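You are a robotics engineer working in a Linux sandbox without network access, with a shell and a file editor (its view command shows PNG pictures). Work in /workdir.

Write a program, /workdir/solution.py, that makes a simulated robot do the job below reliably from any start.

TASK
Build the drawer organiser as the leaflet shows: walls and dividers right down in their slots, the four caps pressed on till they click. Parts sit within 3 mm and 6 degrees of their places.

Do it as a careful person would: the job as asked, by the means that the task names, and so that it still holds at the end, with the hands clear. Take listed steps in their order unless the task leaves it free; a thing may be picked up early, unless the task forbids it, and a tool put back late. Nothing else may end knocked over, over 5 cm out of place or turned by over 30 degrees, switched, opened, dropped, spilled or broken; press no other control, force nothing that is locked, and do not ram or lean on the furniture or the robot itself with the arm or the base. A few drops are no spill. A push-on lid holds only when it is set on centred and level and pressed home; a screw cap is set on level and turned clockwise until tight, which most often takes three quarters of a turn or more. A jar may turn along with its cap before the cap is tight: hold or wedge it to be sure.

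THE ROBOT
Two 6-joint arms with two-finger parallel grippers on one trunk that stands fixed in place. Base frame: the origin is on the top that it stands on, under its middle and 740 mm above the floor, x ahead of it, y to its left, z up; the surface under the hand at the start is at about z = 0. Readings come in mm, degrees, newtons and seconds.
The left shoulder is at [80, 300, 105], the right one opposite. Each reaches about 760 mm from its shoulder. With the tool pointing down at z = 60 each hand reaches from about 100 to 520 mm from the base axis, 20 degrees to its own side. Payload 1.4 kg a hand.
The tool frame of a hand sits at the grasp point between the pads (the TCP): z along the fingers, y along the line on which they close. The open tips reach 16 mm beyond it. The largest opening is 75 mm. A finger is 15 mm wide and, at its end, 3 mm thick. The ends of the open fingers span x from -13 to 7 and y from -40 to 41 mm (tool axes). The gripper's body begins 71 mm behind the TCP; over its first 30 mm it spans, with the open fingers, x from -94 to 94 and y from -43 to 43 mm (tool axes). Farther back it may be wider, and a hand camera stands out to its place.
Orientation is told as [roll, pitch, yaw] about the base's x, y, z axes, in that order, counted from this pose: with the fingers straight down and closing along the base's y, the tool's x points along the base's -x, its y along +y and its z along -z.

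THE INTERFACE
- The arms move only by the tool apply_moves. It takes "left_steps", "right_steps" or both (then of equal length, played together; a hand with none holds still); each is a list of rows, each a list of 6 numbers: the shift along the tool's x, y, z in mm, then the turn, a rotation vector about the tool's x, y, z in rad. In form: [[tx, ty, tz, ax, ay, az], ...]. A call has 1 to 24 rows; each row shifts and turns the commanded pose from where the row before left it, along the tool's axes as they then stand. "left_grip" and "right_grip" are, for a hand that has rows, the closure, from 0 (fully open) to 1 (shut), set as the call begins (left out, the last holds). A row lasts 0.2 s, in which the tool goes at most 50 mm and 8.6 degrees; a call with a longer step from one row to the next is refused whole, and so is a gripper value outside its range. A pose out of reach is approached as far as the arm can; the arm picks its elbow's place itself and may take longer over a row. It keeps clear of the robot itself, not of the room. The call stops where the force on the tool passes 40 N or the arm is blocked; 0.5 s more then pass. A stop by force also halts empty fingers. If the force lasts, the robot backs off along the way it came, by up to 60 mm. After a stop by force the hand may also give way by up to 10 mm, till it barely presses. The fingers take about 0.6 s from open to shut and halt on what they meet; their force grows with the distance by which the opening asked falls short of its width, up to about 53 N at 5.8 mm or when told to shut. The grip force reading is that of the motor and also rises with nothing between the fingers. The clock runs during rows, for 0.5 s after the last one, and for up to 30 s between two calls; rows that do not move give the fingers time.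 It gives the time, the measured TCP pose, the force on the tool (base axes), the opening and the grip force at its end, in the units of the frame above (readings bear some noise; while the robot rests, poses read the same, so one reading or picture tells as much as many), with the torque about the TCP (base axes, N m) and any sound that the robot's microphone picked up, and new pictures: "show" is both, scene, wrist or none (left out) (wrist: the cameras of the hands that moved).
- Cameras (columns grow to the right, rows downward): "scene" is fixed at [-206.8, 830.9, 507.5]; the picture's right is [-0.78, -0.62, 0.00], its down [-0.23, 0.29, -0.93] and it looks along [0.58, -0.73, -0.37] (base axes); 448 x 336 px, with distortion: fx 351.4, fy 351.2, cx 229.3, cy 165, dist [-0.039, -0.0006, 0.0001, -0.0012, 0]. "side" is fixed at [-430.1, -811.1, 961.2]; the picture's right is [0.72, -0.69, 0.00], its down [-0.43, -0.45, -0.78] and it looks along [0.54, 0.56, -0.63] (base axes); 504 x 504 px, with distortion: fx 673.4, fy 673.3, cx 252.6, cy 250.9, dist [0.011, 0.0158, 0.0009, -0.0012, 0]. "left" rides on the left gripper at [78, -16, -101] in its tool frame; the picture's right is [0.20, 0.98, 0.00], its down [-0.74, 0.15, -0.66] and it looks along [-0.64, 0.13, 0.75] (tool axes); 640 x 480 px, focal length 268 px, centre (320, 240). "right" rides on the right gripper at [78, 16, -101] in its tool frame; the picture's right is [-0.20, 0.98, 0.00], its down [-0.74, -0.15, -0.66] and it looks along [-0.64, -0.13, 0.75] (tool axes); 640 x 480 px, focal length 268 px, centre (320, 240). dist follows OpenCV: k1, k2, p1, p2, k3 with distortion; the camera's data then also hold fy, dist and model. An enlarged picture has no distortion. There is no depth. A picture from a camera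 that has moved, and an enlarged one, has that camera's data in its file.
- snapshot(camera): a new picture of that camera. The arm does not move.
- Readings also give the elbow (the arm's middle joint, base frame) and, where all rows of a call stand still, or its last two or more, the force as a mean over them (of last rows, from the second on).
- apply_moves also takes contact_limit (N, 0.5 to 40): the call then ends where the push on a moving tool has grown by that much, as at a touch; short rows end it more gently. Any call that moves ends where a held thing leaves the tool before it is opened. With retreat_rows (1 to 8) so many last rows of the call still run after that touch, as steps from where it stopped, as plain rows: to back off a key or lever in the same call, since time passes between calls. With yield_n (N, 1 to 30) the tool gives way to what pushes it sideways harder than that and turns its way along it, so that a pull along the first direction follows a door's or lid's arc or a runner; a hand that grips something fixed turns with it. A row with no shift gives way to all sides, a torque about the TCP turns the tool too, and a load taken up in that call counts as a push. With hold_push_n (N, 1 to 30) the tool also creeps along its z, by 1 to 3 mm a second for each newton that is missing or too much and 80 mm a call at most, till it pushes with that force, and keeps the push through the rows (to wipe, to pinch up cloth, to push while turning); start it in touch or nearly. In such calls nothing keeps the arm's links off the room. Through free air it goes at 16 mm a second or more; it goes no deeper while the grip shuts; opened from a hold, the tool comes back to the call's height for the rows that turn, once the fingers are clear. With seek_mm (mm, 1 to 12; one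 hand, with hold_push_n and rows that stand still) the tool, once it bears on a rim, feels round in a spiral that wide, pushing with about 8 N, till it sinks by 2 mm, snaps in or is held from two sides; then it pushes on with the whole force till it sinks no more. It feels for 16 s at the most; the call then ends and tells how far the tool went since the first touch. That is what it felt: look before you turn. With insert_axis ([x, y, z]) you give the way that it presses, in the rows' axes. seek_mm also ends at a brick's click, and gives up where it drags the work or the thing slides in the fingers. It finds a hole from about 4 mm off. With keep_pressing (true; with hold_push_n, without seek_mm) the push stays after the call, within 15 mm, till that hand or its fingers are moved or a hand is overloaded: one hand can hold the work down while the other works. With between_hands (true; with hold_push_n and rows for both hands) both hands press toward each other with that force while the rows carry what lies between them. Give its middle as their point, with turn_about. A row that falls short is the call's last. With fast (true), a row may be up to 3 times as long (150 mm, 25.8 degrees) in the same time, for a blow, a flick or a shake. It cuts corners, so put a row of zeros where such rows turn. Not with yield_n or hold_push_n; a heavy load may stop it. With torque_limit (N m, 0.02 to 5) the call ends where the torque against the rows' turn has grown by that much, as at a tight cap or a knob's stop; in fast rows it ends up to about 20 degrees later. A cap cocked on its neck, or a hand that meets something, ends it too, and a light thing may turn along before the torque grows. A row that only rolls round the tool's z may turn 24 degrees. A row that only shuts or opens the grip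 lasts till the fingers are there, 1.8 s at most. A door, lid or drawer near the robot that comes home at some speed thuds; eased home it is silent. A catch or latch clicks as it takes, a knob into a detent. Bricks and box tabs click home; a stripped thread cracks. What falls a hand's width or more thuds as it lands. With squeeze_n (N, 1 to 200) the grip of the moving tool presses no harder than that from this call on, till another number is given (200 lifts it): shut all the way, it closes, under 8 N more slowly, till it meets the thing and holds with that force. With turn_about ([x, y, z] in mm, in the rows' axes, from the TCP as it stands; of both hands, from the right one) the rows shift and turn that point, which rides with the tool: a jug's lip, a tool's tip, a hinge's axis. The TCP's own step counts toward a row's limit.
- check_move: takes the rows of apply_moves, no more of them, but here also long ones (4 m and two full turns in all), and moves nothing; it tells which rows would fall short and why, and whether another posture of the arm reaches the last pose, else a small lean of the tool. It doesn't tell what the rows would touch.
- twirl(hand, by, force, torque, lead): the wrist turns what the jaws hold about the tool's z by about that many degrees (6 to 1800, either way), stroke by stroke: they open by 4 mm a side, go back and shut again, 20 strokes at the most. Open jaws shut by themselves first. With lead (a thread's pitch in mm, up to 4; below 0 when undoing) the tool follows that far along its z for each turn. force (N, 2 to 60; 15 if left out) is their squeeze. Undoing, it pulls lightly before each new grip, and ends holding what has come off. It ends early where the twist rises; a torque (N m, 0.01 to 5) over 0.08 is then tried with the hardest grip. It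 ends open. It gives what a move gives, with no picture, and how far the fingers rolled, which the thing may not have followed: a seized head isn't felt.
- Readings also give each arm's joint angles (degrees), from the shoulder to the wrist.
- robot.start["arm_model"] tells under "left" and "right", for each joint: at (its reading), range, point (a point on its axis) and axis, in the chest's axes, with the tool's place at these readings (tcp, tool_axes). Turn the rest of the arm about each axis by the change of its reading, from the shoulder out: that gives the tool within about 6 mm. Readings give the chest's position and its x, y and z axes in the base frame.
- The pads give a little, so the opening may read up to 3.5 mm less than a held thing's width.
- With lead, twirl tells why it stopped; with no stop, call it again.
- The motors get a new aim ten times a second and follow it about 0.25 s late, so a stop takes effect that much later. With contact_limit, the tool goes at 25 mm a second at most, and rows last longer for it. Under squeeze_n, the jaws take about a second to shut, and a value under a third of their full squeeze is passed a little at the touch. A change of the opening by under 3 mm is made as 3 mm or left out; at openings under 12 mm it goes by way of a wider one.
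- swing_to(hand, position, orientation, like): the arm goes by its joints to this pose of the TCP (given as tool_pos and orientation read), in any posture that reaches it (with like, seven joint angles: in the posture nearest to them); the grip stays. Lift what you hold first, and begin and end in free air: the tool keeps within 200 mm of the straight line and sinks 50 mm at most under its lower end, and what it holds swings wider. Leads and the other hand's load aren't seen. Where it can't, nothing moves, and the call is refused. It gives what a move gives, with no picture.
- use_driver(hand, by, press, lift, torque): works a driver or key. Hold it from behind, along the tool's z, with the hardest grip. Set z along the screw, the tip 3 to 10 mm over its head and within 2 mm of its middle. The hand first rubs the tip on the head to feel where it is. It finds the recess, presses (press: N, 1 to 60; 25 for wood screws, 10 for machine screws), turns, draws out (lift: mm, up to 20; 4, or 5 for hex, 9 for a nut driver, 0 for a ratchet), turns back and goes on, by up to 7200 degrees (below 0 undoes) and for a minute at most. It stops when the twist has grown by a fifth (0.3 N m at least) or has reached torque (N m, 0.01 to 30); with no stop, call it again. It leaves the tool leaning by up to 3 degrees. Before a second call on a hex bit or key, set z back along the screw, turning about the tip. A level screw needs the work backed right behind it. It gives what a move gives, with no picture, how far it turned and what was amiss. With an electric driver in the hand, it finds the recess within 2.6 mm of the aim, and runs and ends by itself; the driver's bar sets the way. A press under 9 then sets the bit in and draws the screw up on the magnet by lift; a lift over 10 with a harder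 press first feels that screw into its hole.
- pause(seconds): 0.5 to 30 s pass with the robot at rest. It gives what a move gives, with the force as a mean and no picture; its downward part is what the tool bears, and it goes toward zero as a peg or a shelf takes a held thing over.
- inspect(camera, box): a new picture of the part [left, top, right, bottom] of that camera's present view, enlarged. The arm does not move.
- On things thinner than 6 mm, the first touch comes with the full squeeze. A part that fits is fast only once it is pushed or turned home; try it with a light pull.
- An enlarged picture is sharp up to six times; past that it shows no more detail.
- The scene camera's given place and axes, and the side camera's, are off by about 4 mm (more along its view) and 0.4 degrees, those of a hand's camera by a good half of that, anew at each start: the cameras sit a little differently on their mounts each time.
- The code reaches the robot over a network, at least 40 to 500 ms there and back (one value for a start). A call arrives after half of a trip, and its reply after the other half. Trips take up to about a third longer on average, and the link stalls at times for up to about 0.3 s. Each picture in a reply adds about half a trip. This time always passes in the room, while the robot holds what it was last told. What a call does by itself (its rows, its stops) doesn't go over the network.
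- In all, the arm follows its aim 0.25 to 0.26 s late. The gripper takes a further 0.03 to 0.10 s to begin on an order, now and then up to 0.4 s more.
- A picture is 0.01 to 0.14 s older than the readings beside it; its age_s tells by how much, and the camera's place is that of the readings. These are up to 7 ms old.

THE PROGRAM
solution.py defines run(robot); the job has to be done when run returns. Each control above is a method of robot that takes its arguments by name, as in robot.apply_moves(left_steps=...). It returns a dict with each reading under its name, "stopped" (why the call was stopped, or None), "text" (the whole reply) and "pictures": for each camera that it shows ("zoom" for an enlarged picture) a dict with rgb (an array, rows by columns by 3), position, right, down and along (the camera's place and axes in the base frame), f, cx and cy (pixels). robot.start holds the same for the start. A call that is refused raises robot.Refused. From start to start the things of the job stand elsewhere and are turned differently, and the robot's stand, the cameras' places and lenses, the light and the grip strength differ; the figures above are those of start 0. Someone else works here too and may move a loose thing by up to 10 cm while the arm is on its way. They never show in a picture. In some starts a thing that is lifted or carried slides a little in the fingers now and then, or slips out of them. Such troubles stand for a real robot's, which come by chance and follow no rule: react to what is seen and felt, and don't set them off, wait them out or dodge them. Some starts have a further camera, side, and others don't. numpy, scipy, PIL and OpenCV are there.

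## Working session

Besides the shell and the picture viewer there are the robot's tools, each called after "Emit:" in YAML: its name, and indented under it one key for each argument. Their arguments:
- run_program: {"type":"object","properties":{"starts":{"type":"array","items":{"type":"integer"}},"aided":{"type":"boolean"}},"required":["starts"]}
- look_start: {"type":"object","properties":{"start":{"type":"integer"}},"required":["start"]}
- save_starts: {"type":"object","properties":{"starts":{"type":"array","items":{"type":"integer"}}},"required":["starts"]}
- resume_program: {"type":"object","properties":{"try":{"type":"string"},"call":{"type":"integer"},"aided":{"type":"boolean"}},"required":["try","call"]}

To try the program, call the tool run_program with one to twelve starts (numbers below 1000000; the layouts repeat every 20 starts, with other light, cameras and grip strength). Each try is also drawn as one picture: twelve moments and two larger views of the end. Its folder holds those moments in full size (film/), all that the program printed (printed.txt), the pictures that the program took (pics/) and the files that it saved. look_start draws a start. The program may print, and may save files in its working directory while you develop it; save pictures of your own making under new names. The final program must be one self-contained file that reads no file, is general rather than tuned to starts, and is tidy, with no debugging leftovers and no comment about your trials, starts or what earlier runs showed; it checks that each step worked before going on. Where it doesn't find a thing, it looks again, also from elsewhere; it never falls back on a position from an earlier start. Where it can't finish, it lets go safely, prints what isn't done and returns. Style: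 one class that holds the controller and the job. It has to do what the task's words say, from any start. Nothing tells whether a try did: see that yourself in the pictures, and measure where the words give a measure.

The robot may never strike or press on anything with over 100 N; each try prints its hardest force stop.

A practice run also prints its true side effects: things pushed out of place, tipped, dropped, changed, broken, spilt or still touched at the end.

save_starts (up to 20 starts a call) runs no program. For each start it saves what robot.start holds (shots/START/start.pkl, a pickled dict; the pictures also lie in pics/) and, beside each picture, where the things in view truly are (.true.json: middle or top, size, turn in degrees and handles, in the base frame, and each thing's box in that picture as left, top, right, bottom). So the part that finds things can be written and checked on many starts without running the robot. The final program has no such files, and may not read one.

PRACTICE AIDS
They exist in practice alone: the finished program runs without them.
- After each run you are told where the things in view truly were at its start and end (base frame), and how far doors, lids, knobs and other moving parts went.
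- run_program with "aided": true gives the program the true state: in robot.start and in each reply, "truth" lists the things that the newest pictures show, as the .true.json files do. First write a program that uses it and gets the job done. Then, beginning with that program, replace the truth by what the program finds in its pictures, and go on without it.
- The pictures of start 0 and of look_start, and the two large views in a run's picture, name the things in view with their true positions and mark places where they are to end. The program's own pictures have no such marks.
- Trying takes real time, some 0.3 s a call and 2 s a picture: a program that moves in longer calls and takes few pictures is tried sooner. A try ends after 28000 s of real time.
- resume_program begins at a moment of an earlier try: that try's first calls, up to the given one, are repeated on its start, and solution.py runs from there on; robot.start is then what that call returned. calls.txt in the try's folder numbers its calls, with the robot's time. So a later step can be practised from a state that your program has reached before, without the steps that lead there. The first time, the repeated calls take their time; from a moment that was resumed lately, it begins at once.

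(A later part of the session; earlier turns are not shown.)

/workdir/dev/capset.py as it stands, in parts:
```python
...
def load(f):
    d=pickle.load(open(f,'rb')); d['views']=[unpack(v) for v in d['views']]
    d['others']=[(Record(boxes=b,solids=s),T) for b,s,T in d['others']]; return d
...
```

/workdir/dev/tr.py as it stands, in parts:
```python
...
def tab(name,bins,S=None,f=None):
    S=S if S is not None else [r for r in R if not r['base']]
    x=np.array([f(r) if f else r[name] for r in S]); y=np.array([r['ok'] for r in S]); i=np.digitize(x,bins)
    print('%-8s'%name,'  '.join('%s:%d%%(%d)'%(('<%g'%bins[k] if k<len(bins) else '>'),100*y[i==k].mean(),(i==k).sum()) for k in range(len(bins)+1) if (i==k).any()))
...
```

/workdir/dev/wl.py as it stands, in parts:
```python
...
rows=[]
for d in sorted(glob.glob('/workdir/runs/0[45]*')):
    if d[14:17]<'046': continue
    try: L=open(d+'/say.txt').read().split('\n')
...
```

```bash
cd /workdir/dev; grep -c "" ../runs/056_*/say.txt; grep -E "HIGH|UNSEATED|BESIDE|SLID|LOST|CAME|heard" ../runs/056_*/say.txt | cut -c1-200; ls ../runs/056_start430/pics | grep -E "^12[0-9][0-9].*png"; cat mont3.py
```

```text
../runs/056_start420/say.txt:621
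../runs/056_start421/say.txt:601
../runs/056_start423/say.txt:594
../runs/056_start424/say.txt:588
../runs/056_start426/say.txt:649
../runs/056_start428/say.txt:676
../runs/056_start430/say.txt:385
../runs/056_start433/say.txt:673
../runs/056_start436/say.txt:584
../runs/056_start437/say.txt:722
../runs/056_start420/say.txt:hold 2 0.57 0.75 275 mv 1.81 SLID [ 1.9 -0.1 -2.   0.6  0.7  0.5]
../runs/056_start420/say.txt:hold 2 0.55 0.81 277 mv 1.56 SLID [ 1.   0.6 -1.7  0.2 -0.1  0.4]
../runs/056_start420/say.txt:hold 1 0.64 0.85 193 mv 4.00 SLID [1.9 0.2 3.1 0.1 0.7 0.3]
../runs/056_start420/say.txt:hold 1 0.54 0.93 56 mv 5.31 SLID [-0.2  0.1  2.4  0.1 -2.1 -0. ]
../runs/056_start420/say.txt:hold 1 0.58 0.94 57 mv 5.64 SLID [-0.9  0.1  2.5  0.1 -2.4  0.1]
../runs/056_start420/say.txt:hold 1 0.73 0.84 85 mv 6.36 SLID [ 3.5  0.2 -2.1 -0.   1.9 -0.1]
../runs/056_start420/say.txt:hold 2 0.38 0.76 334 mv 8.16 SLID [ 1.   0.1  6.8  0.   0.1 -0.1]
../runs/056_start420/say.txt:hold 1 0.76 0.91 54 mv 3.18 SLID [ 0.7  0.1  1.2  0.2 -1.1  0.1]
../runs/056_start420/say.txt:hold 1 0.68 0.92 59 mv 7.44 SLID [ 0.7 -0.2 -0.3 -0.1  4.5  0.2]
../runs/056_start420/say.txt:hold 1 0.77 0.91 58 mv 4.71 SLID [-0.9 -0.1  0.2 -0.1  2.4  0. ]
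../runs/056_start420/say.txt:hold 1 0.67 0.86 84 mv 2.82 SLID [ 1.  -0.1 -2.6  0.2  0.2  0. ]
../runs/056_start420/say.txt:hold 1 0.83 0.91 85 mv 3.72 SLID [-1.1 -0.1 -1.1  0.1 -1.  -0. ]
../runs/056_start421/say.txt:hold 2 0.50 0.79 346 mv 3.65 SLID [-0.6  0.1  2.5 -0.5  1.2 -0.2]
../runs/056_start421/say.txt:hold 2 0.53 0.84 227 mv 2.26 SLID [ 0.5 -0.2  1.   0.  -1.9  0.5]
../runs/056_start421/say.txt:hold 1 0.81 0.91 66 mv 2.51 SLID [ 0.3 -0.1 -2.3  0.1  0.6 -0. ]
../runs/056_start421/say.txt:hold 1 0.39 0.86 81 mv 18.08 SLID [ 1.  -0.3 11.8  0.3 -3.1  0.3]
../runs/056_start421/say.txt:hold 2 0.47 0.86 317 mv 6.74 SLID [ 3.4  0.2  0.2 -0.3  2.5 -0.3]
../runs/056_start421/say.txt:hold 1 0.69 0.85 82 mv 10.26 SLID [ 2.8 -0.2  3.8  0.1  2.8  0.1]
../runs/056_start421/say.txt:hold 2 0.71 0.85 281 mv 2.08 SLID [ 2.9  0.3  1.3 -0.2  1.6 -0. ]
../runs/056_start421/say.txt:hold 1 0.60 0.80 85 mv 6.05 SLID [-4.  -0.1  2.6 -0.2 -1.5 -0. ]
../runs/056_start421/say.txt:hold 2 0.43 0.81 311 mv 4.72 SLID [ 3.3  0.3  1.4  0.4 -0.5 -0.2]
../runs/056_start421/say.txt:hold 2 0.76 0.81 257 mv 1.12 SLID [-0.1 -0.1 -0.3  0.  -0.5  0.1]
../runs/056_start423/say.txt:hold 2 0.68 0.87 287 mv 1.50 SLID [ 0.4  0.  -1.2  0.2 -0.1  0.1]
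../runs/056_start423/say.txt:hold 1 0.54 0.82 76 mv 6.96 SLID [ 1.2 -0.  -1.5 -0.   3.9  0. ]
../runs/056_start423/say.txt:hold 1 0.40 0.84 102 mv 10.88 SLID [ 2.8  0.1 -0.8  0.1  5.1 -0.1]
../runs/056_start424/say.txt:hold 2 0.44 0.62 243 mv 1.60 SLID [ 1.4 -0.2 -0.9  0.2  0.   0.4]
../runs/056_start424/say.txt:hold 1 0.57 0.92 84 mv 8.53 SLID [ 0.1 -0.4  2.1 -0.3  2.8  0.4]
../runs/056_start424/say.txt:hold 1 0.67 0.92 82 mv 4.73 SLID [-1.4 -0.1  1.8 -0.4  1.2  0. ]
../runs/056_start424/say.txt:hold 2 0.55 0.91 209 mv 3.67 SLID [ 2.3  0.1 -0.9  0.2  3.4  0.4]
../runs/056_start424/say.txt:hold 2 0.56 0.93 202 mv 2.05 SLID [ 0.9 -0.1 -1.   0.4  2.1  0.2]
../runs/056_start426/say.txt:hold 2 0.33 0.46 243 mv 4.13 SLID [-2.7 -0.2  2.   0.1 -4.6  0.8]
../runs/056_start426/say.txt:hold 1 0.36 0.89 87 mv 8.92 SLID [ 0.1 -0.1  5.2 -0.3 -2.8 -0.2]
../runs/056_start426/say.txt:hold 1 0.78 0.90 78 mv 6.56 SLID [ 0.2 -0.2  1.  -0.3  3.3  0.3]
../runs/056_start426/say.txt:hold 1 0.77 0.91 78 mv 6.33 SLID [ 0.7 -0.2  0.4 -0.1  3.5  0.5]
../runs/056_start426/say.txt:hold 2 0.73 0.93 220 mv 1.76 SLID [ 1.   0.2 -1.5 -0.  -0.9 -0.3]
../runs/056_start426/say.txt:hold 2 0.49 0.92 206 mv 2.79 SLID [ 0.7  0.  -0.9 -0.2  2.4  0.1]
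../runs/056_start426/say.txt:hold 1 0.82 0.93 88 mv 2.10 SLID [-0.3  0.   0.2 -0.   0.9 -0. ]
../runs/056_start426/say.txt:hold 2 0.66 0.87 294 mv 1.29 SLID [ 2.6  0.2 -3.4  0.6  0.8 -0.1]
../runs/056_start426/say.txt:hold 2 0.33 0.89 321 mv 7.01 SLID [ 2.2  0.2  6.3 -0.2 -0.4 -0. ]
../runs/056_start426/say.txt:hold 1 0.84 0.92 86 mv 2.58 SLID [-0.9 -0.1  1.1 -0.1 -0.8 -0. ]
../runs/056_start426/say.txt:hold 1 0.84 0.94 88 mv 7.02 SLID [-3.5 -0.3  3.9 -0.6 -1.4 -0.1]
../runs/056_start426/say.txt:hold 2 0.71 0.90 226 mv 2.28 SLID [ 3.1  0.3 -3.4  0.4  1.3  0.2]
../runs/056_start426/say.txt:hold 1 0.82 0.93 84 mv 3.18 SLID [-0.1 -0.   0.6 -0.1  1.2  0.1]
../runs/056_start426/say.txt:hold 2 0.53 0.79 323 mv 3.13 SLID [ 3.4 -0.1 -2.7  0.6  0.7  0.1]
../runs/056_start426/say.txt:hold 2 0.83 0.86 278 mv 1.13 SLID [ 0.7 -0.2  0.3  0.1  1.2  0.1]
../runs/056_start426/say.txt:hold 2 0.68 0.89 263 mv 3.28 SLID [ 1.7 -0.1 -0.4  0.2  2.4  0.2]
../runs/056_start426/say.txt:hold 1 0.75 0.91 92 mv 1.52 SLID [-0.7  0.2  0.6 -0.4  0.3 -0.3]
../runs/056_start426/say.txt:hold 1 0.63 0.90 95 mv 4.31 SLID [ 0.1  0.   0.9 -0.5  1.5  0.1]
../runs/056_start426/say.txt:hold 1 0.79 0.88 92 mv 1.44 SLID [-0.9  0.   0.8 -0.2 -0.3 -0. ]
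../runs/056_start428/say.txt:hold 1 0.58 0.87 60 mv 10.06 SLID [-0.  -0.2  6.4 -0.  -3.6 -0. ]
../runs/056_start428/say.txt:hold 1 0.69 0.88 78 mv 7.61 SLID [ 3.  -0.   6.1  0.   0.5  1.1]
../runs/056_start428/say.txt:hold 2 0.50 0.76 204 mv 7.87 SLID [-3.6  0.1  0.3 -0.4 -4.9 -0.3]
../runs/056_start428/say.txt:hold 1 0.61 0.93 79 mv 7.44 SLID [ 0.3  0.   6.6  0.  -0.6 -0.2]
../runs/056_start428/say.txt:hold 1 0.79 0.96 83 mv 6.22 SLID [ 3.6  0.1 -0.9 -0.2  2.4  0.2]
../runs/056_start428/say.txt:hold 1 0.55 0.96 83 mv 5.60 SLID [ 1.1  0.1  0.5 -0.1  2.2 -0.1]
../runs/056_start428/say.txt:hold 1 0.68 0.97 82 mv 4.08 SLID [ 0.9  0.   0.7 -0.1  1.5 -0.1]
../runs/056_start428/say.txt:hold 1 0.83 0.91 84 mv 2.31 SLID [ 0.8  0.1  0.3 -0.1  0.8 -0.1]
../runs/056_start428/say.txt:hold 2 0.61 0.91 300 mv 2.49 SLID [ 1.8  0.   1.1  0.3  1.8 -0.2]
../runs/056_start428/say.txt:hold 1 0.46 0.91 95 mv 4.58 SLID [-0.1 -0.   0.6 -0.2  1.8  0.1]
../runs/056_start428/say.txt:hold 1 0.62 0.86 98 mv 7.76 SLID [ 2.1  0.2  3.   0.   1.9 -0.1]
../runs/056_start428/say.txt:hold 1 0.55 0.93 95 mv 3.22 SLID [ 0.7  0.  -0.1 -0.   1.4  0. ]
../runs/056_start428/say.txt:hold 1 0.53 0.95 92 mv 3.24 SLID [ 0.2  0.2  0.1 -0.4  1.4 -0. ]
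../runs/056_start430/say.txt:hold 2 0.51 0.66 229 mv 1.30 SLID [ 1.1 -0.3 -0.9  0.1 -0.   0.5]
../runs/056_start430/say.txt:[1249] heard: thud
../runs/056_start433/say.txt:hold 2 0.55 0.78 341 mv 1.21 SLID [ 1.   0.4 -0.2  0.   0.2 -0.1]
../runs/056_start433/say.txt:hold 1 0.48 0.90 77 mv 20.31 SLID [15.3  0.5  7.5 -0.1 -2.   0.2]
../runs/056_start433/say.txt:hold 1 0.86 0.94 77 mv 1.13 SLID [ 0.3 -0.1 -1.   0.   0.1 -0.4]
../runs/056_start433/say.txt:hold 2 0.82 0.91 213 mv 1.07 SLID [-0.9 -0.1  0.4  0.3 -0.2 -0.5]
../runs/056_start433/say.txt:hold 1 0.72 0.95 89 mv 8.03 SLID [-1.7  0.5  3.8  0.4  1.7 -0.1]
../runs/056_start433/say.txt:hold 2 0.35 0.87 258 mv 7.49 SLID [ 3.2 -0.8 -6.  -0.4 -0.   0. ]
../runs/056_start433/say.txt:hold 1 0.82 0.90 88 mv 5.94 SLID [-3.1  0.6  4.5  0.2 -0.3 -0. ]
../runs/056_start433/say.txt:hold 2 0.37 0.85 313 mv 5.64 SLID [ 3.1 -0.4 -3.9 -0.6  0.4  0. ]
../runs/056_start433/say.txt:hold 1 0.81 0.90 87 mv 7.19 SLID [-4.   0.3  4.   0.7 -1.1  0.2]
../runs/056_start433/say.txt:hold 2 0.38 0.82 344 mv 5.77 SLID [ 3.5 -0.3 -3.5 -0.3  1.  -0.1]
../runs/056_start433/say.txt:hold 2 0.83 0.86 273 mv 1.21 SLID [ 0.5 -0.2 -1.1 -0.2  0.3  0.1]
../runs/056_start433/say.txt:hold 1 0.76 0.91 86 mv 7.72 SLID [-1.9  0.1  4.4  0.2 -1.6  0.1]
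../runs/056_start433/say.txt:hold 1 0.72 0.90 79 mv 10.15 SLID [-2.2 -0.7  4.9 -0.3 -3.7 -0.4]
../runs/056_start433/say.txt:hold 1 0.54 0.82 65 mv 10.78 SLID [ 4.1  0.3  1.5 -0.   3.3 -0.2]
../runs/056_start433/say.txt:hold 1 0.61 0.94 74 mv 9.24 SLID [ 4.2 -0.4  3.6  0.   1.7  0.2]
../runs/056_start436/say.txt:hold 1 0.72 0.81 160 mv 1.25 SLID [ 0.  -0.2 -0.8  0.3 -0.6 -0.4]
../runs/056_start436/say.txt:hold 2 0.57 0.82 291 mv 1.85 SLID [-0.9  0.1  1.   0.5 -1.   0.2]
../runs/056_start436/say.txt:hold 2 0.67 0.90 238 mv 1.44 SLID [ 2.8  0.1 -1.5  0.1  1.9  0.3]
../runs/056_start436/say.txt:hold 1 0.80 0.91 75 mv 5.11 SLID [ 0.1 -0.2  0.9  0.1  2.5  0.4]
../runs/056_start437/say.txt:hold 2 0.58 0.77 228 mv 3.28 SLID [ 0.6  0.2 -2.8 -1.4 -0.5 -0.3]
../runs/056_start437/say.txt:hold 1 0.80 0.88 48 mv 4.88 SLID [-1.1  0.5 -2.6 -0.  -1.2  0. ]
../runs/056_start437/say.txt:hold 1 0.79 0.90 48 mv 2.71 SLID [-1.1 -0.  -0.2  0.1 -1.1  0. ]
../runs/056_start437/say.txt:hold 1 0.79 0.89 46 mv 2.92 SLID [-0.5  0.1 -0.8  0.  -1.1  0. ]
../runs/056_start437/say.txt:hold 2 0.80 0.87 131 mv 1.31 SLID [ 0.4  0.1  1.2 -0.2  1.1  0.1]
../runs/056_start437/say.txt:hold 1 0.79 0.89 50 mv 1.88 SLID [-0.4  0.  -0.4  0.  -0.8  0.1]
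../runs/056_start437/say.txt:hold 1 0.82 0.94 68 mv 3.00 SLID [ 1.2 -0.1 -0.5  0.   1.9  0.2]
../runs/056_start437/say.txt:hold 1 0.81 0.92 91 mv 8.39 SLID [-4.7  0.3  3.6  0.6 -1.9  0.1]
../runs/056_start437/say.txt:hold 2 0.42 0.83 308 mv 6.93 SLID [ 4.3 -0.2 -2.9 -0.5  2.1 -0.2]
../runs/056_start437/say.txt:hold 1 0.82 0.91 91 mv 9.93 SLID [-5.6  0.3  4.   0.6 -2.4  0.3]
../runs/056_start437/say.txt:hold 2 0.41 0.89 295 mv 8.48 SLID [ 4.9 -0.2 -3.6 -0.6  2.2 -0.3]
../runs/056_start437/say.txt:hold 1 0.79 0.89 89 mv 8.89 SLID [-4.7 -0.1  1.8  0.5 -3.1  0.6]
../runs/056_start437/say.txt:hold 2 0.42 0.81 308 mv 8.83 SLID [ 5.2  0.2 -1.6 -0.5  3.3 -0.6]
../runs/056_start437/say.txt:hold 2 0.73 0.84 325 mv 1.47 SLID [ 0.9 -0.1 -0.2  0.   1.   0.1]
../runs/056_start437/say.txt:hold 1 0.80 0.93 88 mv 9.31 SLID [-5.9 -0.1  1.6  0.5 -3.2  0.5]
../runs/056_start437/say.txt:hold 2 0.38 0.81 331 mv 7.78 SLID [ 5.3 -0.3 -1.5 -0.2  3.1 -0.5]
../runs/056_start437/say.txt:hold 1 0.79 0.87 88 mv 8.98 SLID [-5.7  0.1  3.1  0.6 -2.2  0.3]
../runs/056_start437/say.txt:hold 2 0.40 0.88 290 mv 9.41 SLID [ 6.2  0.1 -3.  -1.1  2.7 -0.5]
../runs/056_start437/say.txt:hold 1 0.81 0.90 89 mv 9.20 SLID [-5.8  0.   2.9  0.8 -2.5  0.3]
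../runs/056_start437/say.txt:hold 2 0.42 0.88 284 mv 8.30 SLID [ 5.2 -0.2 -3.  -0.7  2.4 -0.2]
../runs/056_start437/say.txt:hold 1 0.81 0.89 89 mv 8.89 SLID [-5.3  0.2  3.   0.7 -2.4  0.2]
../runs/056_start437/say.txt:hold 2 0.37 0.88 324 mv 8.33 SLID [ 5.6 -0.  -2.9 -0.7  2.5 -0.3]
../runs/056_start437/say.txt:hold 1 0.84 0.93 91 mv 8.70 SLID [-5.4  0.1  3.   0.6 -2.3  0.3]
../runs/056_start437/say.txt:hold 2 0.36 0.83 344 mv 8.23 SLID [ 6.3  0.2 -2.3 -0.6  2.6 -0.5]
../runs/056_start437/say.txt:hold 1 0.79 0.91 92 mv 7.35 SLID [-5.   0.1  3.   0.5 -1.4  0.2]
../runs/056_start437/say.txt:hold 2 0.48 0.83 269 mv 5.88 SLID [ 4.2 -0.5 -3.8 -0.5  1.5 -0.1]
../runs/056_start437/say.txt:hold 1 0.79 0.89 91 mv 6.28 SLID [-3.4  0.5  3.6  0.4 -1.   0. ]
../runs/056_start437/say.txt:hold 2 0.50 0.87 328 mv 3.83 SLID [ 3.6 -0.3 -3.1 -0.5  1.1  0. ]
1200_right.png
1201_right.png
1202_zoom.png
1208_right.png
1209_right.png
1220_right.png
1221_right.png
1232_right.png
1233_right.png
1244_right.png
1245_right.png
1257_right.png
1258_right.png
1277_left.png
1278_right.png
1279_right.png
1280_zoom.png
import sys, glob, os, numpy as np
from PIL import Image, ImageDraw
d = sys.argv[1]; ids = [int(x) for x in sys.argv[2:]]
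fs = [f for i in ids for f in glob.glob(d + '/pics/*.png') if int(os.path.basename(f).split('_')[0]) == i]
W, H, cols = 480, 360, 4
out = Image.new('RGB', (cols * W, (len(fs) + cols - 1) // cols * H))
for k, f in enumerate(fs):
    im = Image.open(f).convert('RGB').resize((W, H)); im=Image.fromarray(np.uint8(255*(np.array(im)/255)**.6))
    ImageDraw.Draw(im).text((4, 4), os.path.basename(f), fill=(255, 255, 0))
    out.paste(im, ((k % cols) * W, (k // cols) * H))
out.save('/workdir/dev/mont.png'); print(out.size, len(fs))
```

```bash
cd /workdir/dev; sed -i "s#runs/0\[45\]\*#runs/0[45]*#; s#if d\[14:17\]<'046': continue#if d[14:17]<'046' or d[14:17]=='056': continue#" wl.py; python3 wl.py | cut -c1-200; cat > tr3.py <<'EOF'
from tr import *
import pickle
rows=pickle.load(open('wl.pkl','rb'))
def cls(e):
    z=e[[2,5]]; x=abs(e[0])
    if z.max()<47.5: return 'ok'
    if z.min()>53.3: return 'top x%d'%(x>1.5)
    if np.ptp(z)<1.5 and z.max()<52 : return 'level x%d'%(x>1.5)
    return 'one x%d'%(x>1.5)
print('real',sorted(collections.Counter(cls(r[5]) for r in rows if 'wall' in r[1]).items()))
print('expt',sorted(collections.Counter(cls(np.ravel(r['end'])) for r in R).items()))
# gating at mid
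S=[r for r in R if abs(r['ox'])<1.3 and r['oy']<1.5 and r['op']<2 and abs(r['oz'])<2]; print('well settled',len(S),np.mean([r['ok'] for r in S]))
for r in R: r['mp']=np.ptp(np.array(r['mid'])[:,2]); r['drift']=r['mx']-r['ox']; m=np.array(r['mid']); r['tip']=(m[0,2]-m[1,2])*-np.sign(r['mx'])
tab('zm',[48,50,52,53,54,55,56],S); tab('mp',[.5,1,1.5,2,3],S); tab('|mx|',[.5,1,1.5,2,2.5,3],S,lambda r:abs(r['mx'])); tab('tip',[-1,0,1,1.5,2,3],S)
print('expt settled',sorted(collections.Counter(cls(np.ravel(r['end'])) for r in S).items()))
from scipy.optimize import minimize
keys=sorted({(r['run'],r['key']) for r in S})
def feats(r): return [(r['L']-18)/6,((r['L']-18)/6)**2,r['diag']*2,(r['aL']+2.7),(r['aL']+2.7)**2,(r['a2']-5)/2.3,((r['a2']-5)/2.3)**2,(r['z2']+4.3)/1.6,((r['z2']+4.3)/1.6)**2,(r['a3']-3)/1.7,((r['a3']-3)/1.7)**2,r['wig'],r['best']==r['side'],abs(r['ox']),r['oy'],(r['L']-18)/6*(r['a2']-5)/2.3,(r['L']-18)/6*(r['a3']-3)/1.7,(r['L']-18)/6*(r['z2']+4.3)/1.6]
names='L L2 diag aL aL2 a2 a22 z2 z22 a3 a32 wig best ox oy La2 La3 Lz2'.split()
X=np.array([feats(r)+[1]+[(r['run'],r['key'])==k for k in keys] for r in S],float); y=np.array([r['ok'] for r in S]); lam=np.r_[np.full(len(names),1),0,np.full(len(keys),1.)]
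w=minimize(lambda w:np.logaddexp(0,-(2*y-1)*(X@w)).sum()+.5*(lam*w*w).sum(),np.zeros(X.shape[1])).x
p=1/(1+np.exp(-X@w)); se=np.sqrt(np.diag(np.linalg.inv((X.T*p*(1-p))@X+np.diag(lam))))
for n,a,b in zip(names+['c'],w,se): print('%5s %.2f +- %.2f'%(n,a,b),'*'*int(abs(a)/b>1.8))
EOF
python3 tr3.py
```

```text
long wall 143 Counter({'home': 100, 'no': 38, 'stuck0': 2, 'stuck30': 2, 'stuck20': 1})
   in z (home): [41.3 42.2 44.2 45.3 45.7 47.1]
short wall 210 Counter({'no': 105, 'home': 100, 'stuck20': 4, 'stuck0': 1})
   in z (home): [39.6 42.4 44.2 45.7 46.2 47.9]
long divider 73 Counter({'home': 50, 'stuck20': 10, 'no': 7, 'stuck30': 3, 'stuck10': 2, 'stuck0': 1})
   in z (home): [41.8 42.4 44.6 45.9 47.5 47.7]
cross divider 166 Counter({'home': 150, 'stuck20': 9, 'no': 5, 'stuck0': 1, 'stuck30': 1})
   in z (home): [39.  42.2 44.5 46.1 46.6 47. ]
047_start251 long wall left 631 [ 0.4  0.6 42.2  0.4 -0.5 43.5] stuck0 0.34 0.84 261 mv 5.45 SLID [ 0.6 0.2 6. -0.3 0.1 0.3]
047_start267 short wall right 526 [ 3.2 -0.4 46.   3.2 -0.6 45.8] stuck20 0.61 0.83 231 mv 3.51 SLID [ 2.8 0.2 -2.6 0.3 0.2 -0. ]
051_start316 long wall left 514 [ 1.3 -1.6 42.2  1.3 -1.4 44.2] stuck20 
053_start386 long wall right 824 [ 0.7 -1.  42.6  0.7  0.3 43.7] stuck0 
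055_start406 short wall right 560 [-0.2 -0.1 44.5 -0.2 -0.3 44.1] stuck20 
055_start406 short wall right 599 [ 0.6  0.8 47.9  0.6  0.5 47.2] stuck20 
055_start408 short wall left 516 [-0.7 -0.1 42.4 -0.7  0.3 41.1] stuck0 0.44 0.90 140 mv 4.80 SLID [ 2.3 -0.2 -0.5 0.2 2.2 -0.3]
055_start408 long wall right 656 [ 2.2 -0.  48.2  2.2 -0.9 47.5] stuck30 0.18 0.84 246 mv 19.18 SLID [ 6.4 -0. -5. 0.6 8.1 0.1]
055_start410 long wall right 868 [ 0.7 -1.3 46.9  0.7 -1.9 46. ] stuck30 0.12 0.77 281 mv 23.78 SLID [ 8.6 -0.3 -4.8 1. 10.5 -0.1]
055_start419 short wall right 802 [ 1.4 -1.8 48.1  1.4 -2.  48.3] stuck20 0.70 0.83 188 mv 2.06 SLID [ 0. 0.1 -2.1 0.2 -0.7 -0.1]
real [('level x0', 12), ('level x1', 4), ('ok', 206), ('one x0', 13), ('one x1', 59), ('top x0', 33), ('top x1', 26)]
expt [('level x0', 31), ('level x1', 8), ('ok', 641), ('one x0', 20), ('one x1', 121), ('top x0', 30), ('top x1', 20)]
well settled 677 0.7872968980797637
zm       <48:100%(159)  <50:98%(195)  <52:93%(156)  <53:76%(25)  <54:43%(23)  <55:9%(42)  <56:3%(52)  >:4%(25)
mp       <0.5:92%(263)  <1:86%(200)  <1.5:77%(102)  <2:60%(50)  <3:27%(33)  >:3%(29)
|mx|     <0.5:92%(240)  <1:86%(180)  <1.5:80%(110)  <2:65%(61)  <2.5:59%(27)  <3:36%(22)  >:2%(37)
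tip      <-1:82%(52)  <0:94%(187)  <1:86%(276)  <1.5:73%(67)  <2:56%(37)  <3:20%(30)  >:0%(28)
expt settled [('level x0', 19), ('level x1', 5), ('ok', 533), ('one x0', 17), ('one x1', 80), ('top x0', 17), ('top x1', 6)]
    L 0.18 +- 0.11 
   L2 0.08 +- 0.11 
 diag -0.12 +- 0.12 
   aL -0.03 +- 0.11 
  aL2 -0.03 +- 0.12 
   a2 0.03 +- 0.11 
  a22 -0.16 +- 0.12 
   z2 -0.22 +- 0.10 *
  z22 -0.13 +- 0.12 
   a3 -0.05 +- 0.11 
  a32 0.00 +- 0.11 
  wig 0.31 +- 0.25 
 best -0.24 +- 0.28 
   ox 0.51 +- 0.37 
   oy 0.39 +- 0.36 
  La2 -0.12 +- 0.10 
  La3 0.22 +- 0.10 *
  Lz2 0.01 +- 0.10 
    c 1.51 +- 0.46 *
```

```bash
cd /workdir/dev; cat > tr4.py <<'EOF'
from tr import *
import pickle
G=collections.defaultdict(list)
for r in R: G[r['run'],r['key']].append(r)
P=[];Q=[]
for v in G.values():
    for a,b in zip(v,v[1:]):
        ea,eb=np.array(a['end']),np.array(b['end'])
        if not a['ok']: P.append((a['mx'],b['mx'],b['ok'],ea[0,2]-ea[1,2],eb[0,2]-eb[1,2],a['zlo']))
        else: Q.append(b['ok'])
P=np.array(P); print('after ok',np.mean(Q),'after fail',P[:,2].mean())
big=np.abs(P[:,0])>1.5; print('after x-fail',big.sum(),'ok',P[big,2].mean(),'next drift same sign mean',(P[big,1]*np.sign(P[big,0])).mean(),'of failing next',(P[big&(P[:,2]==0),1]*np.sign(P[big&(P[:,2]==0),0])).round(1))
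print('other fails',(~big).sum(),P[~big,2].mean())
rows=[r for r in pickle.load(open('wl.pkl','rb')) if 'wall' in r[1]]
seq=[]
for r in rows:
    if seq and seq[-1][-1][0]==r[0] and seq[-1][-1][1]==r[1] and seq[-1][-1][6]!='home': seq[-1].append(r)
    else: seq.append([r])
print(collections.Counter(len(s) for s in seq))
for s in seq:
    if len(s)>3:
        print(s[0][:4])
        for r in s: print('    ',r[3],r[4],r[5],r[6],r[7][:60])
EOF
python3 tr4.py
```

```text
after ok 0.7964458804523424 after fail 0.5560747663551402
after x-fail 116 ok 0.603448275862069 next drift same sign mean 1.2640086206896552 of failing next [ 1.3  0.3  0.1 -0.2  1.   5.1  2.8  4.5  5.4  5.6  4.1  4.8  4.9 -1.5 -4.2  2.7  3.4  2.8  0.8  1.2 -0.4  2.9  0.5  6.8  0.2 -0.8  1.1  0.9  5.5  0.7 13.4  2.3  8.4  5.1  8.1  2.2  1.7
  1.1  1.2  3.5  2.5  7.5  0.2  3.6 -1.2  4.6]
other fails 98 0.5
Counter({1: 143, 2: 16, 3: 16, 4: 15, 5: 5, 7: 2, 6: 1, 10: 1, 15: 1})
('046_start241', 'short wall', 'right', 549)
     549 [ 0.7 -2.3 59.6  0.7 -1.9 59.9] [ 0.5 -1.7 53.9  0.5 -0.8 55.6] no 
     556 [-1.3 -1.6 58.5 -1.3 -2.5 57. ] [ 4.8 -2.2 53.3  4.8 -1.8 56.9] no 
     570 [-0.  -1.6 59.1 -0.  -2.1 59.3] [ 1.4 -2.1 54.   1.4 -1.6 55.7] no 
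     577 [-1.  -0.9 58.5 -1.  -2.1 56.9] [ 0.4  0.2 43.1  0.4  0.1 42.7] home 
('046_start246', 'short wall', 'right', 461)
     461 [ 0.2 -2.  59.3  0.2 -1.7 58.4] [ 1.2 -4.1 54.4  1.2 -3.8 55. ] no 
     465 [ 1.7 -2.1 59.8  1.7 -2.3 60. ] [ 5.4 -2.  52.1  5.4 -2.1 55.1] no 
     482 [ 0.7 -3.  59.9  0.7 -2.9 59.6] [-0.  -2.1 54.3 -0.  -1.3 54.6] no 
     485 [-0.5 -1.5 59.  -0.5 -1.3 59.3] [ 0.4 -2.1 54.2  0.4 -1.9 54.3] no 
     503 [ 0.  -2.4 59.3  0.  -2.3 59.3] [ 0.  -1.6 45.9  0.  -1.  45.4] home 
('046_start250', 'short wall', 'right', 503)
     503 [-0.3 -1.8 59.2 -0.3 -2.1 58.7] [ 1.  -2.5 53.7  1.  -2.9 55.4] no 
     506 [ 2.2 -2.4 59.5  2.2 -2.4 59.9] [ 3.4 -3.3 53.2  3.4 -3.  55.8] no 
     519 [-0.8 -2.5 59.7 -0.8 -2.3 60.2] [-0.2 -1.7 51.  -0.2 -0.9 51.2] no 
     523 [-0.6 -1.3 59.8 -0.6 -0.5 59.4] [-0.9  1.5 50.1 -0.9  1.2 50. ] no hold 2 0.41 0.88 212 mv 3.61 SLID [ 1.   0.1 -0.9 -0.4  2.7 
     539 [-0.2 -1.9 60.3 -0.2 -2.4 60.9] [ 0.4 -1.8 51.7  0.4 -1.5 52.8] no 
     541 [-1.6 -1.2 59.4 -1.6 -2.2 60.1] [-1.4  0.  44.8 -1.4  0.2 44.7] home 
('046_start252', 'short wall', 'right', 540)
     540 [-0.1 -3.  58.7 -0.1 -3.3 59. ] [-0.3 -1.6 53.  -0.3 -1.6 54.6] no 
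     543 [ 0.9 -1.9 59.5  0.9 -2.1 59.4] [ 5.  -1.2 51.8  5.  -0.5 54.5] no 
     557 [ 0.4 -2.5 60.2  0.4 -2.4 60.7] [-0.2 -1.3 52.5 -0.2 -1.2 53. ] no 
     560 [-0.2 -1.3 60.1 -0.2 -1.2 59.7] [ 0.6  0.5 45.6  0.6  0.6 45. ] home 
('046_start268', 'short wall', 'right', 434)
     434 [ 0.4 -2.8 59.1  0.4 -3.  59.1] [ 0.3 -4.  54.7  0.3 -3.8 55.1] no 
     437 [ 1.5 -2.4 59.4  1.5 -2.3 59.7] [ 2.1 -6.4 54.5  2.1 -6.4 55.4] no 
     450 [-0.3 -2.8 58.9 -0.3 -3.2 59.1] [-0.2 -2.9 54.8 -0.2 -2.3 54.7] no 
     453 [ 0.7 -1.2 59.5  0.7 -0.8 58.8] [ 0.2 -0.5 43.4  0.2 -0.1 43.3] home 
('047_start253', 'short wall', 'right', 537)
     537 [-0.1 -2.2 59.7 -0.1 -1.7 59.6] [-0.2 -2.3 56.4 -0.2 -1.8 56. ] no 
     542 [ 1.4 -2.4 59.3  1.4 -2.1 59.3] [ 1.6 -2.  56.1  1.6 -1.6 56.2] no 
     556 [ 0.6 -2.2 58.3  0.6 -2.4 58.6] [ 0.2 -2.8 54.2  0.2 -2.8 54.7] no 
     563 [ 1.1 -4.4 60.5  1.1 -2.6 60.2] [-0.3 -4.8 54.2 -0.3 -4.3 54.9] no 
     583 [ 0.3 -2.8 59.5  0.3 -2.8 59. ] [-1.  -3.5 58.  -1.  -3.  57.8] no 
     587 [-0.6 -1.7 59.3 -0.6 -1.3 59.2] [-1.2 -2.  56.6 -1.2 -1.1 57. ] no 
     602 [ 0.5 -2.2 59.1  0.5 -1.9 58.8] [-1.2 -0.6 44.5 -1.2  0.3 43.1] home 
('047_start253', 'long wall', 'right', 663)
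     663 [ 0.6  4.5 58.   0.6  3.7 59.4] [-6.8  0.7 54.8 -6.9 -1.4 48.1] no 
     666 [-0.8  1.4 58.4 -0.8  1.7 59.6] [-7.8 -1.2 54.8 -7.9 -3.9 48. ] no 
     684 [ 0.2  2.2 59.4  0.2  2.3 59.6] [-6.8  0.9 54.3 -6.9 -1.8 48.3] no 
     688 [ 1.6  2.3 58.2  1.6  3.1 59.1] [ 1.4  2.3 41.6  1.4  0.6 43.1] home 
('047_start255', 'short wall', 'right', 457)
     457 [ 0.4 -2.6 59.5  0.4 -2.2 59.8] [ 1.6 -1.5 53.7  1.5 -2.3 56.9] no 
     462 [ 1.1 -2.1 60.   1.1 -2.1 60.3] [ 4.2 -1.9 53.9  4.1 -1.2 56.7] no 
     475 [-0.2 -1.7 59.2 -0.2 -2.4 58.9] [ 5.7 -2.2 50.3  5.6 -1.  55.3] no 
     482 [-0.6 -1.5 58.  -0.6 -2.4 57.1] [-1.4 -0.4 42.9 -1.4 -0.3 42.2] home 
('047_start258', 'long wall', 'right', 550)
     550 [-0.4 -2.9 61.1 -0.4 -3.1 60.7] [-5.4  0.3 55.7 -5.5 -0.3 49.6] no 
     557 [ 1.3 -3.3 59.6  1.3 -2.8 59.3] [-2.9 -0.7 54.9 -3.  -0.8 48.4] no 
     571 [ 0.3 -2.4 60.2  0.3 -2.7 60. ] [-6.1  0.5 55.2 -6.2 -1.3 49.4] no 
     574 [ 0.8 -0.9 58.5  0.8 -1.1 60. ] [ 0.8 -0.1 41.1  0.8  1.5 43.8] home 
('047_start259', 'short wall', 'right', 548)
     548 [-0.1 -2.1 60.3 -0.1 -2.6 60. ] [ 6.  -1.8 50.9  5.9 -0.6 55. ] no 
     555 [ 1.  -1.5 60.2  1.  -1.5 59.7] [ 6.2 -0.8 51.7  6.2  0.1 55.3] no 
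     572 [-0.3 -1.7 55.9 -0.3 -1.7 55.3] [ 4.2 -0.2 50.9  4.2 -0.  54.8] no 
     577 [ 0.5 -1.9 58.5  0.5 -1.8 58.3] [-1.5  0.4 42.4 -1.5 -0.8 42.2] home 
('047_start267', 'short wall', 'left', 671)
     671 [-0.8 -2.1 58.3 -0.8 -2.8 58.9] [-7.4  2.  54.3 -7.5  3.5 49.2] no 
     675 [ 1.1 -2.2 59.6  1.1 -1.9 59.2] [-5.1  1.6 53.9 -5.2  3.4 48.7] no 
     689 [ 0.3 -2.3 59.5  0.3 -2.8 60. ] [-7.   1.4 54.5 -7.1  2.3 49.6] no 
     693 [ 0.3 -1.  59.1  0.3 -1.5 59.2] [-6.4  1.7 54.1 -6.5  2.9 48.8] no 
     713 [-0.4 -2.  59.5 -0.4 -2.3 59.6] [-6.8  1.6 54.7 -6.9  2.2 50.3] no 
     716 [-0.8 -1.5 59.7 -0.8 -1.5 59.8] [-8.2  3.  54.8 -8.3  3.9 49.8] no 
     733 [ 0.2 -1.8 58.4  0.2 -3.  59.4] [-7.3  1.6 54.8 -7.3  2.3 49.7] no 
     739 [-0.9 -3.3 58.9 -0.9 -3.3 59.2] [-9.3  2.3 54.9 -9.3  2.1 49.8] no 
     760 [ 0.5 -4.3 60.3  0.5 -4.  60.4] [-6.9  1.2 55.3 -7.   1.9 50.7] no 
     762 [ 1.8 -1.6 60.6  1.8 -1.7 60.9] [ 0.7  0.1 44.9  0.7  0.3 44.9] home 
('051_start290', 'short wall', 'right', 532)
     532 [ 0.1 -2.  58.4  0.1 -2.5 59. ] [ 1.5 -2.7 53.2  1.5 -3.1 55.2] no 
     534 [ 0.7 -1.9 59.5  0.7 -2.1 58.6] [ 2.6 -0.6 52.4  2.5 -0.4 55.1] no 
     549 [ 0.4 -3.1 59.2  0.4 -2.6 59.4] [-0.1 -1.6 50.7 -0.1 -1.6 50.4] no 
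     552 [-0.6 -0.5 59.  -0.6 -0.6 58.9] [ 0.4  1.  43.   0.4  1.  43.5] home 
('051_start330', 'short wall', 'right', 531)
     531 [-0.1 -2.8 59.2 -0.1 -3.  59.3] [-0.1 -1.9 53.6 -0.1 -2.4 54.8] no 
     535 [ 0.8 -2.6 58.9  0.8 -2.2 58.9] [ 1.  -2.3 50.1  1.  -0.9 49.5] no hold 2 0.55 0.91 201 mv 2.43 SLID [ 0.8  0.2 -1.2 -0.2  2.5 
     549 [ 0.4 -2.1 58.9  0.3 -2.2 59.6] [ 0.5 -2.9 54.1  0.5 -2.8 55.1] no 
     554 [-0.2 -1.4 58.8 -0.2 -1.6 59.8] [-0.6  0.4 44.5 -0.6 -0.1 44.6] home 
('053_start384', 'long wall', 'right', 696)
     696 [-0.4 -2.  58.9 -0.4 -2.5 59.1] [-2.1 -1.4 51.8 -2.1 -2.  48.8] no 
     698 [ 1.4 -1.8 59.3  1.4 -2.2 59.8] [ 0.7  2.6 49.9  0.7  2.9 47.7] no hold 2 0.42 0.82 274 mv 5.55 SLID [ 1.8  0.  -1.2  0.1  3.4 
     716 [-0.5 -2.2 59.  -0.5 -2.5 59.1] [-1.2 -0.5 51.6 -1.2 -1.2 49.2] no 
     718 [ 0.7 -0.5 59.7  0.7 -1.2 60.5] [-2.2  2.2 50.4 -2.2  3.3 47.4] no hold 2 0.32 0.84 297 mv 6.14 SLID [ 2.1  0.  -1.2 -0.   3.9 
     739 [-0.2  4.1 59.1 -0.2  3.6 58.9] [ 1.1  0.3 42.3  1.1 -0.4 43.5] home 
('053_start385', 'short wall', 'left', 588)
     588 [ 0.2  1.7 60.1  0.2  1.6 59.6] [ 4.9  0.5 50.5  4.9 -1.  53.8] no 
     595 [ 0.9  1.3 58.4  0.9  1.4 57.9] [ 5.6  0.1 49.9  5.6 -0.3 53.8] no hold 2 0.61 0.91 200 mv 2.53 SLID [-2.2 -0.2  1.3  0.3 -0.9 
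     608 [ 0.1  2.1 59.6  0.1  2.2 59.7] [ 5.7  0.3 50.8  5.7 -0.7 55.2] no 
     612 [ 0.2  2.9 58.2  0.2  3.  58.1] [ 3.6  3.1 54.5  3.6  2.7 57.1] no 
     627 [-0.9  2.3 59.2 -0.9  2.3 58.6] [ 5.1  2.5 51.1  5.   1.  55.3] no 
     633 [-1.8  3.5 59.8 -1.8  3.2 59.2] [ 0.8  3.1 55.1  0.8  2.7 57.8] no 
     675 [-0.5  2.7 58.8 -0.5  2.5 58.2] [ 0.8 -0.5 46.2  0.8 -0.9 45.6] home 
('053_start386', 'short wall', 'right', 651)
     651 [ 0.4 -2.2 58.4  0.4 -1.8 58.2] [ 1.8 -1.4 55.2  1.8 -1.5 55.5] no 
     655 [ 1.  -2.3 59.6  1.  -2.1 59.4] [ 5.5 -1.4 53.3  5.5 -1.1 55.4] no 
     672 [ 0.5 -2.4 60.6  0.5 -2.8 60.5] [ 1.7 -3.7 55.2  1.7 -3.  56. ] no 
     675 [-0.4 -0.9 58.3 -0.4 -1.2 58.5] [ 0.1  1.2 45.7  0.1  1.3 44.4] home 
('053_start386', 'short wall', 'right', 725)
     725 [ 0.5 -1.9 59.9  0.5 -2.4 59.8] [ 3.5 -3.7 54.5  3.5 -3.6 56.2] no 
     728 [ 1.4 -2.2 59.7  1.4 -3.  59.6] [ 5.8 -5.3 52.   5.8 -5.1 56.3] no 
     741 [-0.8 -2.  60.6 -0.8 -2.8 60.4] [-0.5 -2.4 52.3 -0.5 -2.7 51.4] no 
     744 [ 0.6 -1.8 60.   0.6 -1.  59.8] [ 0.5 -0.2 46.2  0.5  0.2 45.4] home 
('053_start387', 'long wall', 'right', 727)
     727 [ 0.5 -2.3 58.1  0.5 -1.8 58. ] [ 6.5 -0.7 49.1  6.4  2.1 54.6] no 
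     732 [ 1.5 -2.7 60.1  1.5 -2.4 59.7] [ 5.8 -2.5 49.1  5.7 -1.5 54.6] no 
     748 [-0.  -2.8 59.4 -0.  -2.7 59.1] [ 5.1 -0.3 49.4  5.   1.2 55.2] no 
     752 [ 0.4 -1.6 59.2  0.4 -1.  59.2] [-0.3  1.8 43.6 -0.3  0.4 42.5] home 
('053_start388', 'short wall', 'right', 503)
     503 [-0.2 -3.3 59.9 -0.2 -3.3 59.8] [ 0.3 -2.7 54.2  0.3 -2.9 54.6] no 
     505 [-1.4 -3.9 59.3 -1.4 -4.2 60.1] [-0.7 -4.2 54.  -0.7 -3.9 54.8] no 
     521 [-0.  -2.1 59.3 -0.  -2.5 59.7] [ 0.4 -2.9 54.6  0.4 -2.7 55. ] no 
     526 [ 0.9 -2.9 59.7  0.9 -2.6 59.8] [ 0.9 -2.8 54.3  0.9 -4.  55.4] no 
     542 [-0.4 -2.7 60.4 -0.4 -3.3 60.2] [ 0.1 -0.4 46.1  0.1 -0.5 45.4] home 
('055_start390', 'short wall', 'right', 581)
     581 [ 0.5 -2.6 59.5  0.5 -2.7 59.4] [ 1.7 -1.7 53.7  1.7 -2.1 56.1] no 
     583 [ 1.2 -2.  59.8  1.2 -3.  60.1] [ 6.2 -4.2 51.2  6.1 -4.3 55.9] no 
     600 [-0.5 -1.8 58.9 -0.5 -2.3 59.2] [ 1.2 -1.8 53.9  1.2 -1.9 55.6] no 
     602 [-0.3 -0.8 60.3 -0.3 -1.4 60.3] [-0.3  0.7 43.3 -0.3  0.8 43.3] home 
('055_start406', 'short wall', 'right', 462)
     462 [ 0.8 -2.2 58.2  0.8 -2.8 58.5] [ 1.8 -3.4 54.7  1.8 -2.9 55.8] no 
     468 [ 2.  -2.8 59.7  2.  -2.6 59.4] [ 2.5 -2.4 55.   2.5 -2.2 56.1] no 
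     483 [ 0.9 -2.1 58.3  0.9 -2.3 58.1] [ 1.5 -2.9 54.4  1.5 -2.7 55.4] no 
     488 [ 0.8 -1.4 60.7  0.8 -1.1 60.6] [-1.4  0.5 45.1 -1.4  0.4 44.5] home 
('055_start406', 'short wall', 'right', 543)
     543 [ 0.3 -2.3 59.8  0.3 -1.8 60.1] [ 1.9 -1.  53.6  1.9 -1.1 55.5] no 
     547 [ 1.  -3.  58.9  1.  -2.7 58.9] [ 3.5 -3.1 54.1  3.5 -2.9 55.7] no 
     560 [-0.2 -1.5 59.9 -0.2 -1.7 59.6] [-0.2 -0.1 44.5 -0.2 -0.3 44.1] stuck20 
     599 [-0.7 -2.9 59.7 -0.7 -3.2 59.6] [ 0.6  0.8 47.9  0.6  0.5 47.2] stuck20 
     640 [ 0.5 -2.5 60.2  0.5 -2.1 60.1] [ 0.1  1.5 47.9  0.1  2.1 47.5] home 
('055_start406', 'long wall', 'right', 726)
     726 [-0.  -3.3 60.  -0.  -2.9 59.7] [-1.3 -1.4 51.1 -1.4 -1.7 48.8] no 
     732 [ 1.3 -2.6 58.8  1.3 -2.  58.8] [ 1.   1.1 48.7  1.   1.6 48. ] no hold 2 0.46 0.87 219 mv 6.90 SLID [ 5.1 -0.  -1.8  0.3  4.  
     745 [ 0.9  2.2 59.6  0.9  2.3 60.4] [-1.1  1.  52.  -1.1  1.9 49.5] no 
     752 [ 1.1 -1.4 57.4  1.1  0.7 58.4] [-0.2  2.9 43.7 -0.2  2.8 43.6] home 
('055_start408', 'long wall', 'right', 653)
     653 [-0.4  2.  58.4 -0.4  2.2 58.9] [-1.7 -0.3 53.3 -1.7  0.7 49.9] no 
     656 [ 1.6  2.1 59.6  1.6  2.8 60.5] [ 2.2 -0.  48.2  2.2 -0.9 47.5] stuck30 hold 2 0.18 0.84 246 mv 19.18 SLID [ 6.4 -0.  -5.   0.6  8.1
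     716 [-0.3 -2.1 59.1 -0.3 -2.3 59.5] [-2.9 -0.8 51.7 -2.9 -1.4 47.6] no 
     723 [ 1.3  0.8 59.2  1.3  0.7 59. ] [-0.9  0.9 49.6 -0.9  2.7 48. ] no hold 2 0.42 0.85 223 mv 8.14 SLID [ 2.7 -0.1 -0.6 -0.1  4.  
     737 [-0.6 -3.2 58.1 -0.6 -3.  58.9] [-0.7 -0.3 45.3 -0.7 -0.9 44. ] home 
('055_start410', 'short wall', 'right', 580)
     580 [-0.8 -0.9 57.9 -0.9  0.5 57.7] [-2.4 -0.  51.8 -2.4  0.1 50.6] no 
     584 [ 1.2  1.7 59.6  1.2  1.8 60.1] [-2.2 -0.2 51.8 -2.3  0.3 49.5] no hold 2 0.61 0.96 175 mv 2.08 SLID [ 2.  -0.  -1.6  0.   0.5 
     602 [-0.3  3.  57.1 -0.3  3.4 57.3] [-0.3  3.1 55.  -0.3  3.  54.5] no 
     609 [ 0.   4.5 60.9  0.   4.1 60.8] [-1.4  5.1 54.8 -1.4  5.2 54.5] no 
     630 [-0.5  3.1 59.  -0.5  3.2 59.6] [-1.8  2.5 54.4 -1.8  2.7 54. ] no 
     637 [-1.7  4.  58.4 -1.7  3.6 58.8] [-5.8  3.  54.9 -5.8  3.7 51.4] no 
     656 [-0.2  2.8 60.1 -0.2  2.7 59.9] [-1.1  2.5 54.5 -1.1  2.1 54.2] no 
     661 [-1.8  1.8 59.9 -1.8  1.9 60.1] [-3.4  2.4 54.3 -3.4  2.4 54. ] no 
     680 [-0.6  2.3 60.6 -0.6  2.9 61. ] [-1.7  3.9 54.5 -1.7  3.2 54.2] no 
     687 [ 0.9  1.7 56.7  0.9  2.  56.9] [-0.1  3.2 54.5 -0.1  3.4 54.1] no 
     706 [-0.3  3.2 59.2 -0.3  3.1 59.9] [-0.5  5.2 54.9 -0.5  4.8 54.8] no 
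     713 [ 0.6  3.9 62.7  0.6  4.9 62.6] [-3.1  7.8 55.4 -3.1  6.7 54.7] no 
     734 [-0.1  3.7 60.6 -0.1  3.6 60.3] [-1.7  4.  54.5 -1.7  4.3 54.3] no 
     741 [-2.4  4.8 61.6 -2.5  3.9 61.2] [-4.8  4.7 54.9 -4.8  4.5 54.2] no 
     762 [ 0.5  2.6 58.9  0.5  2.7 59.2] [-1.   1.4 42.8 -1.   1.  43.1] home 
```

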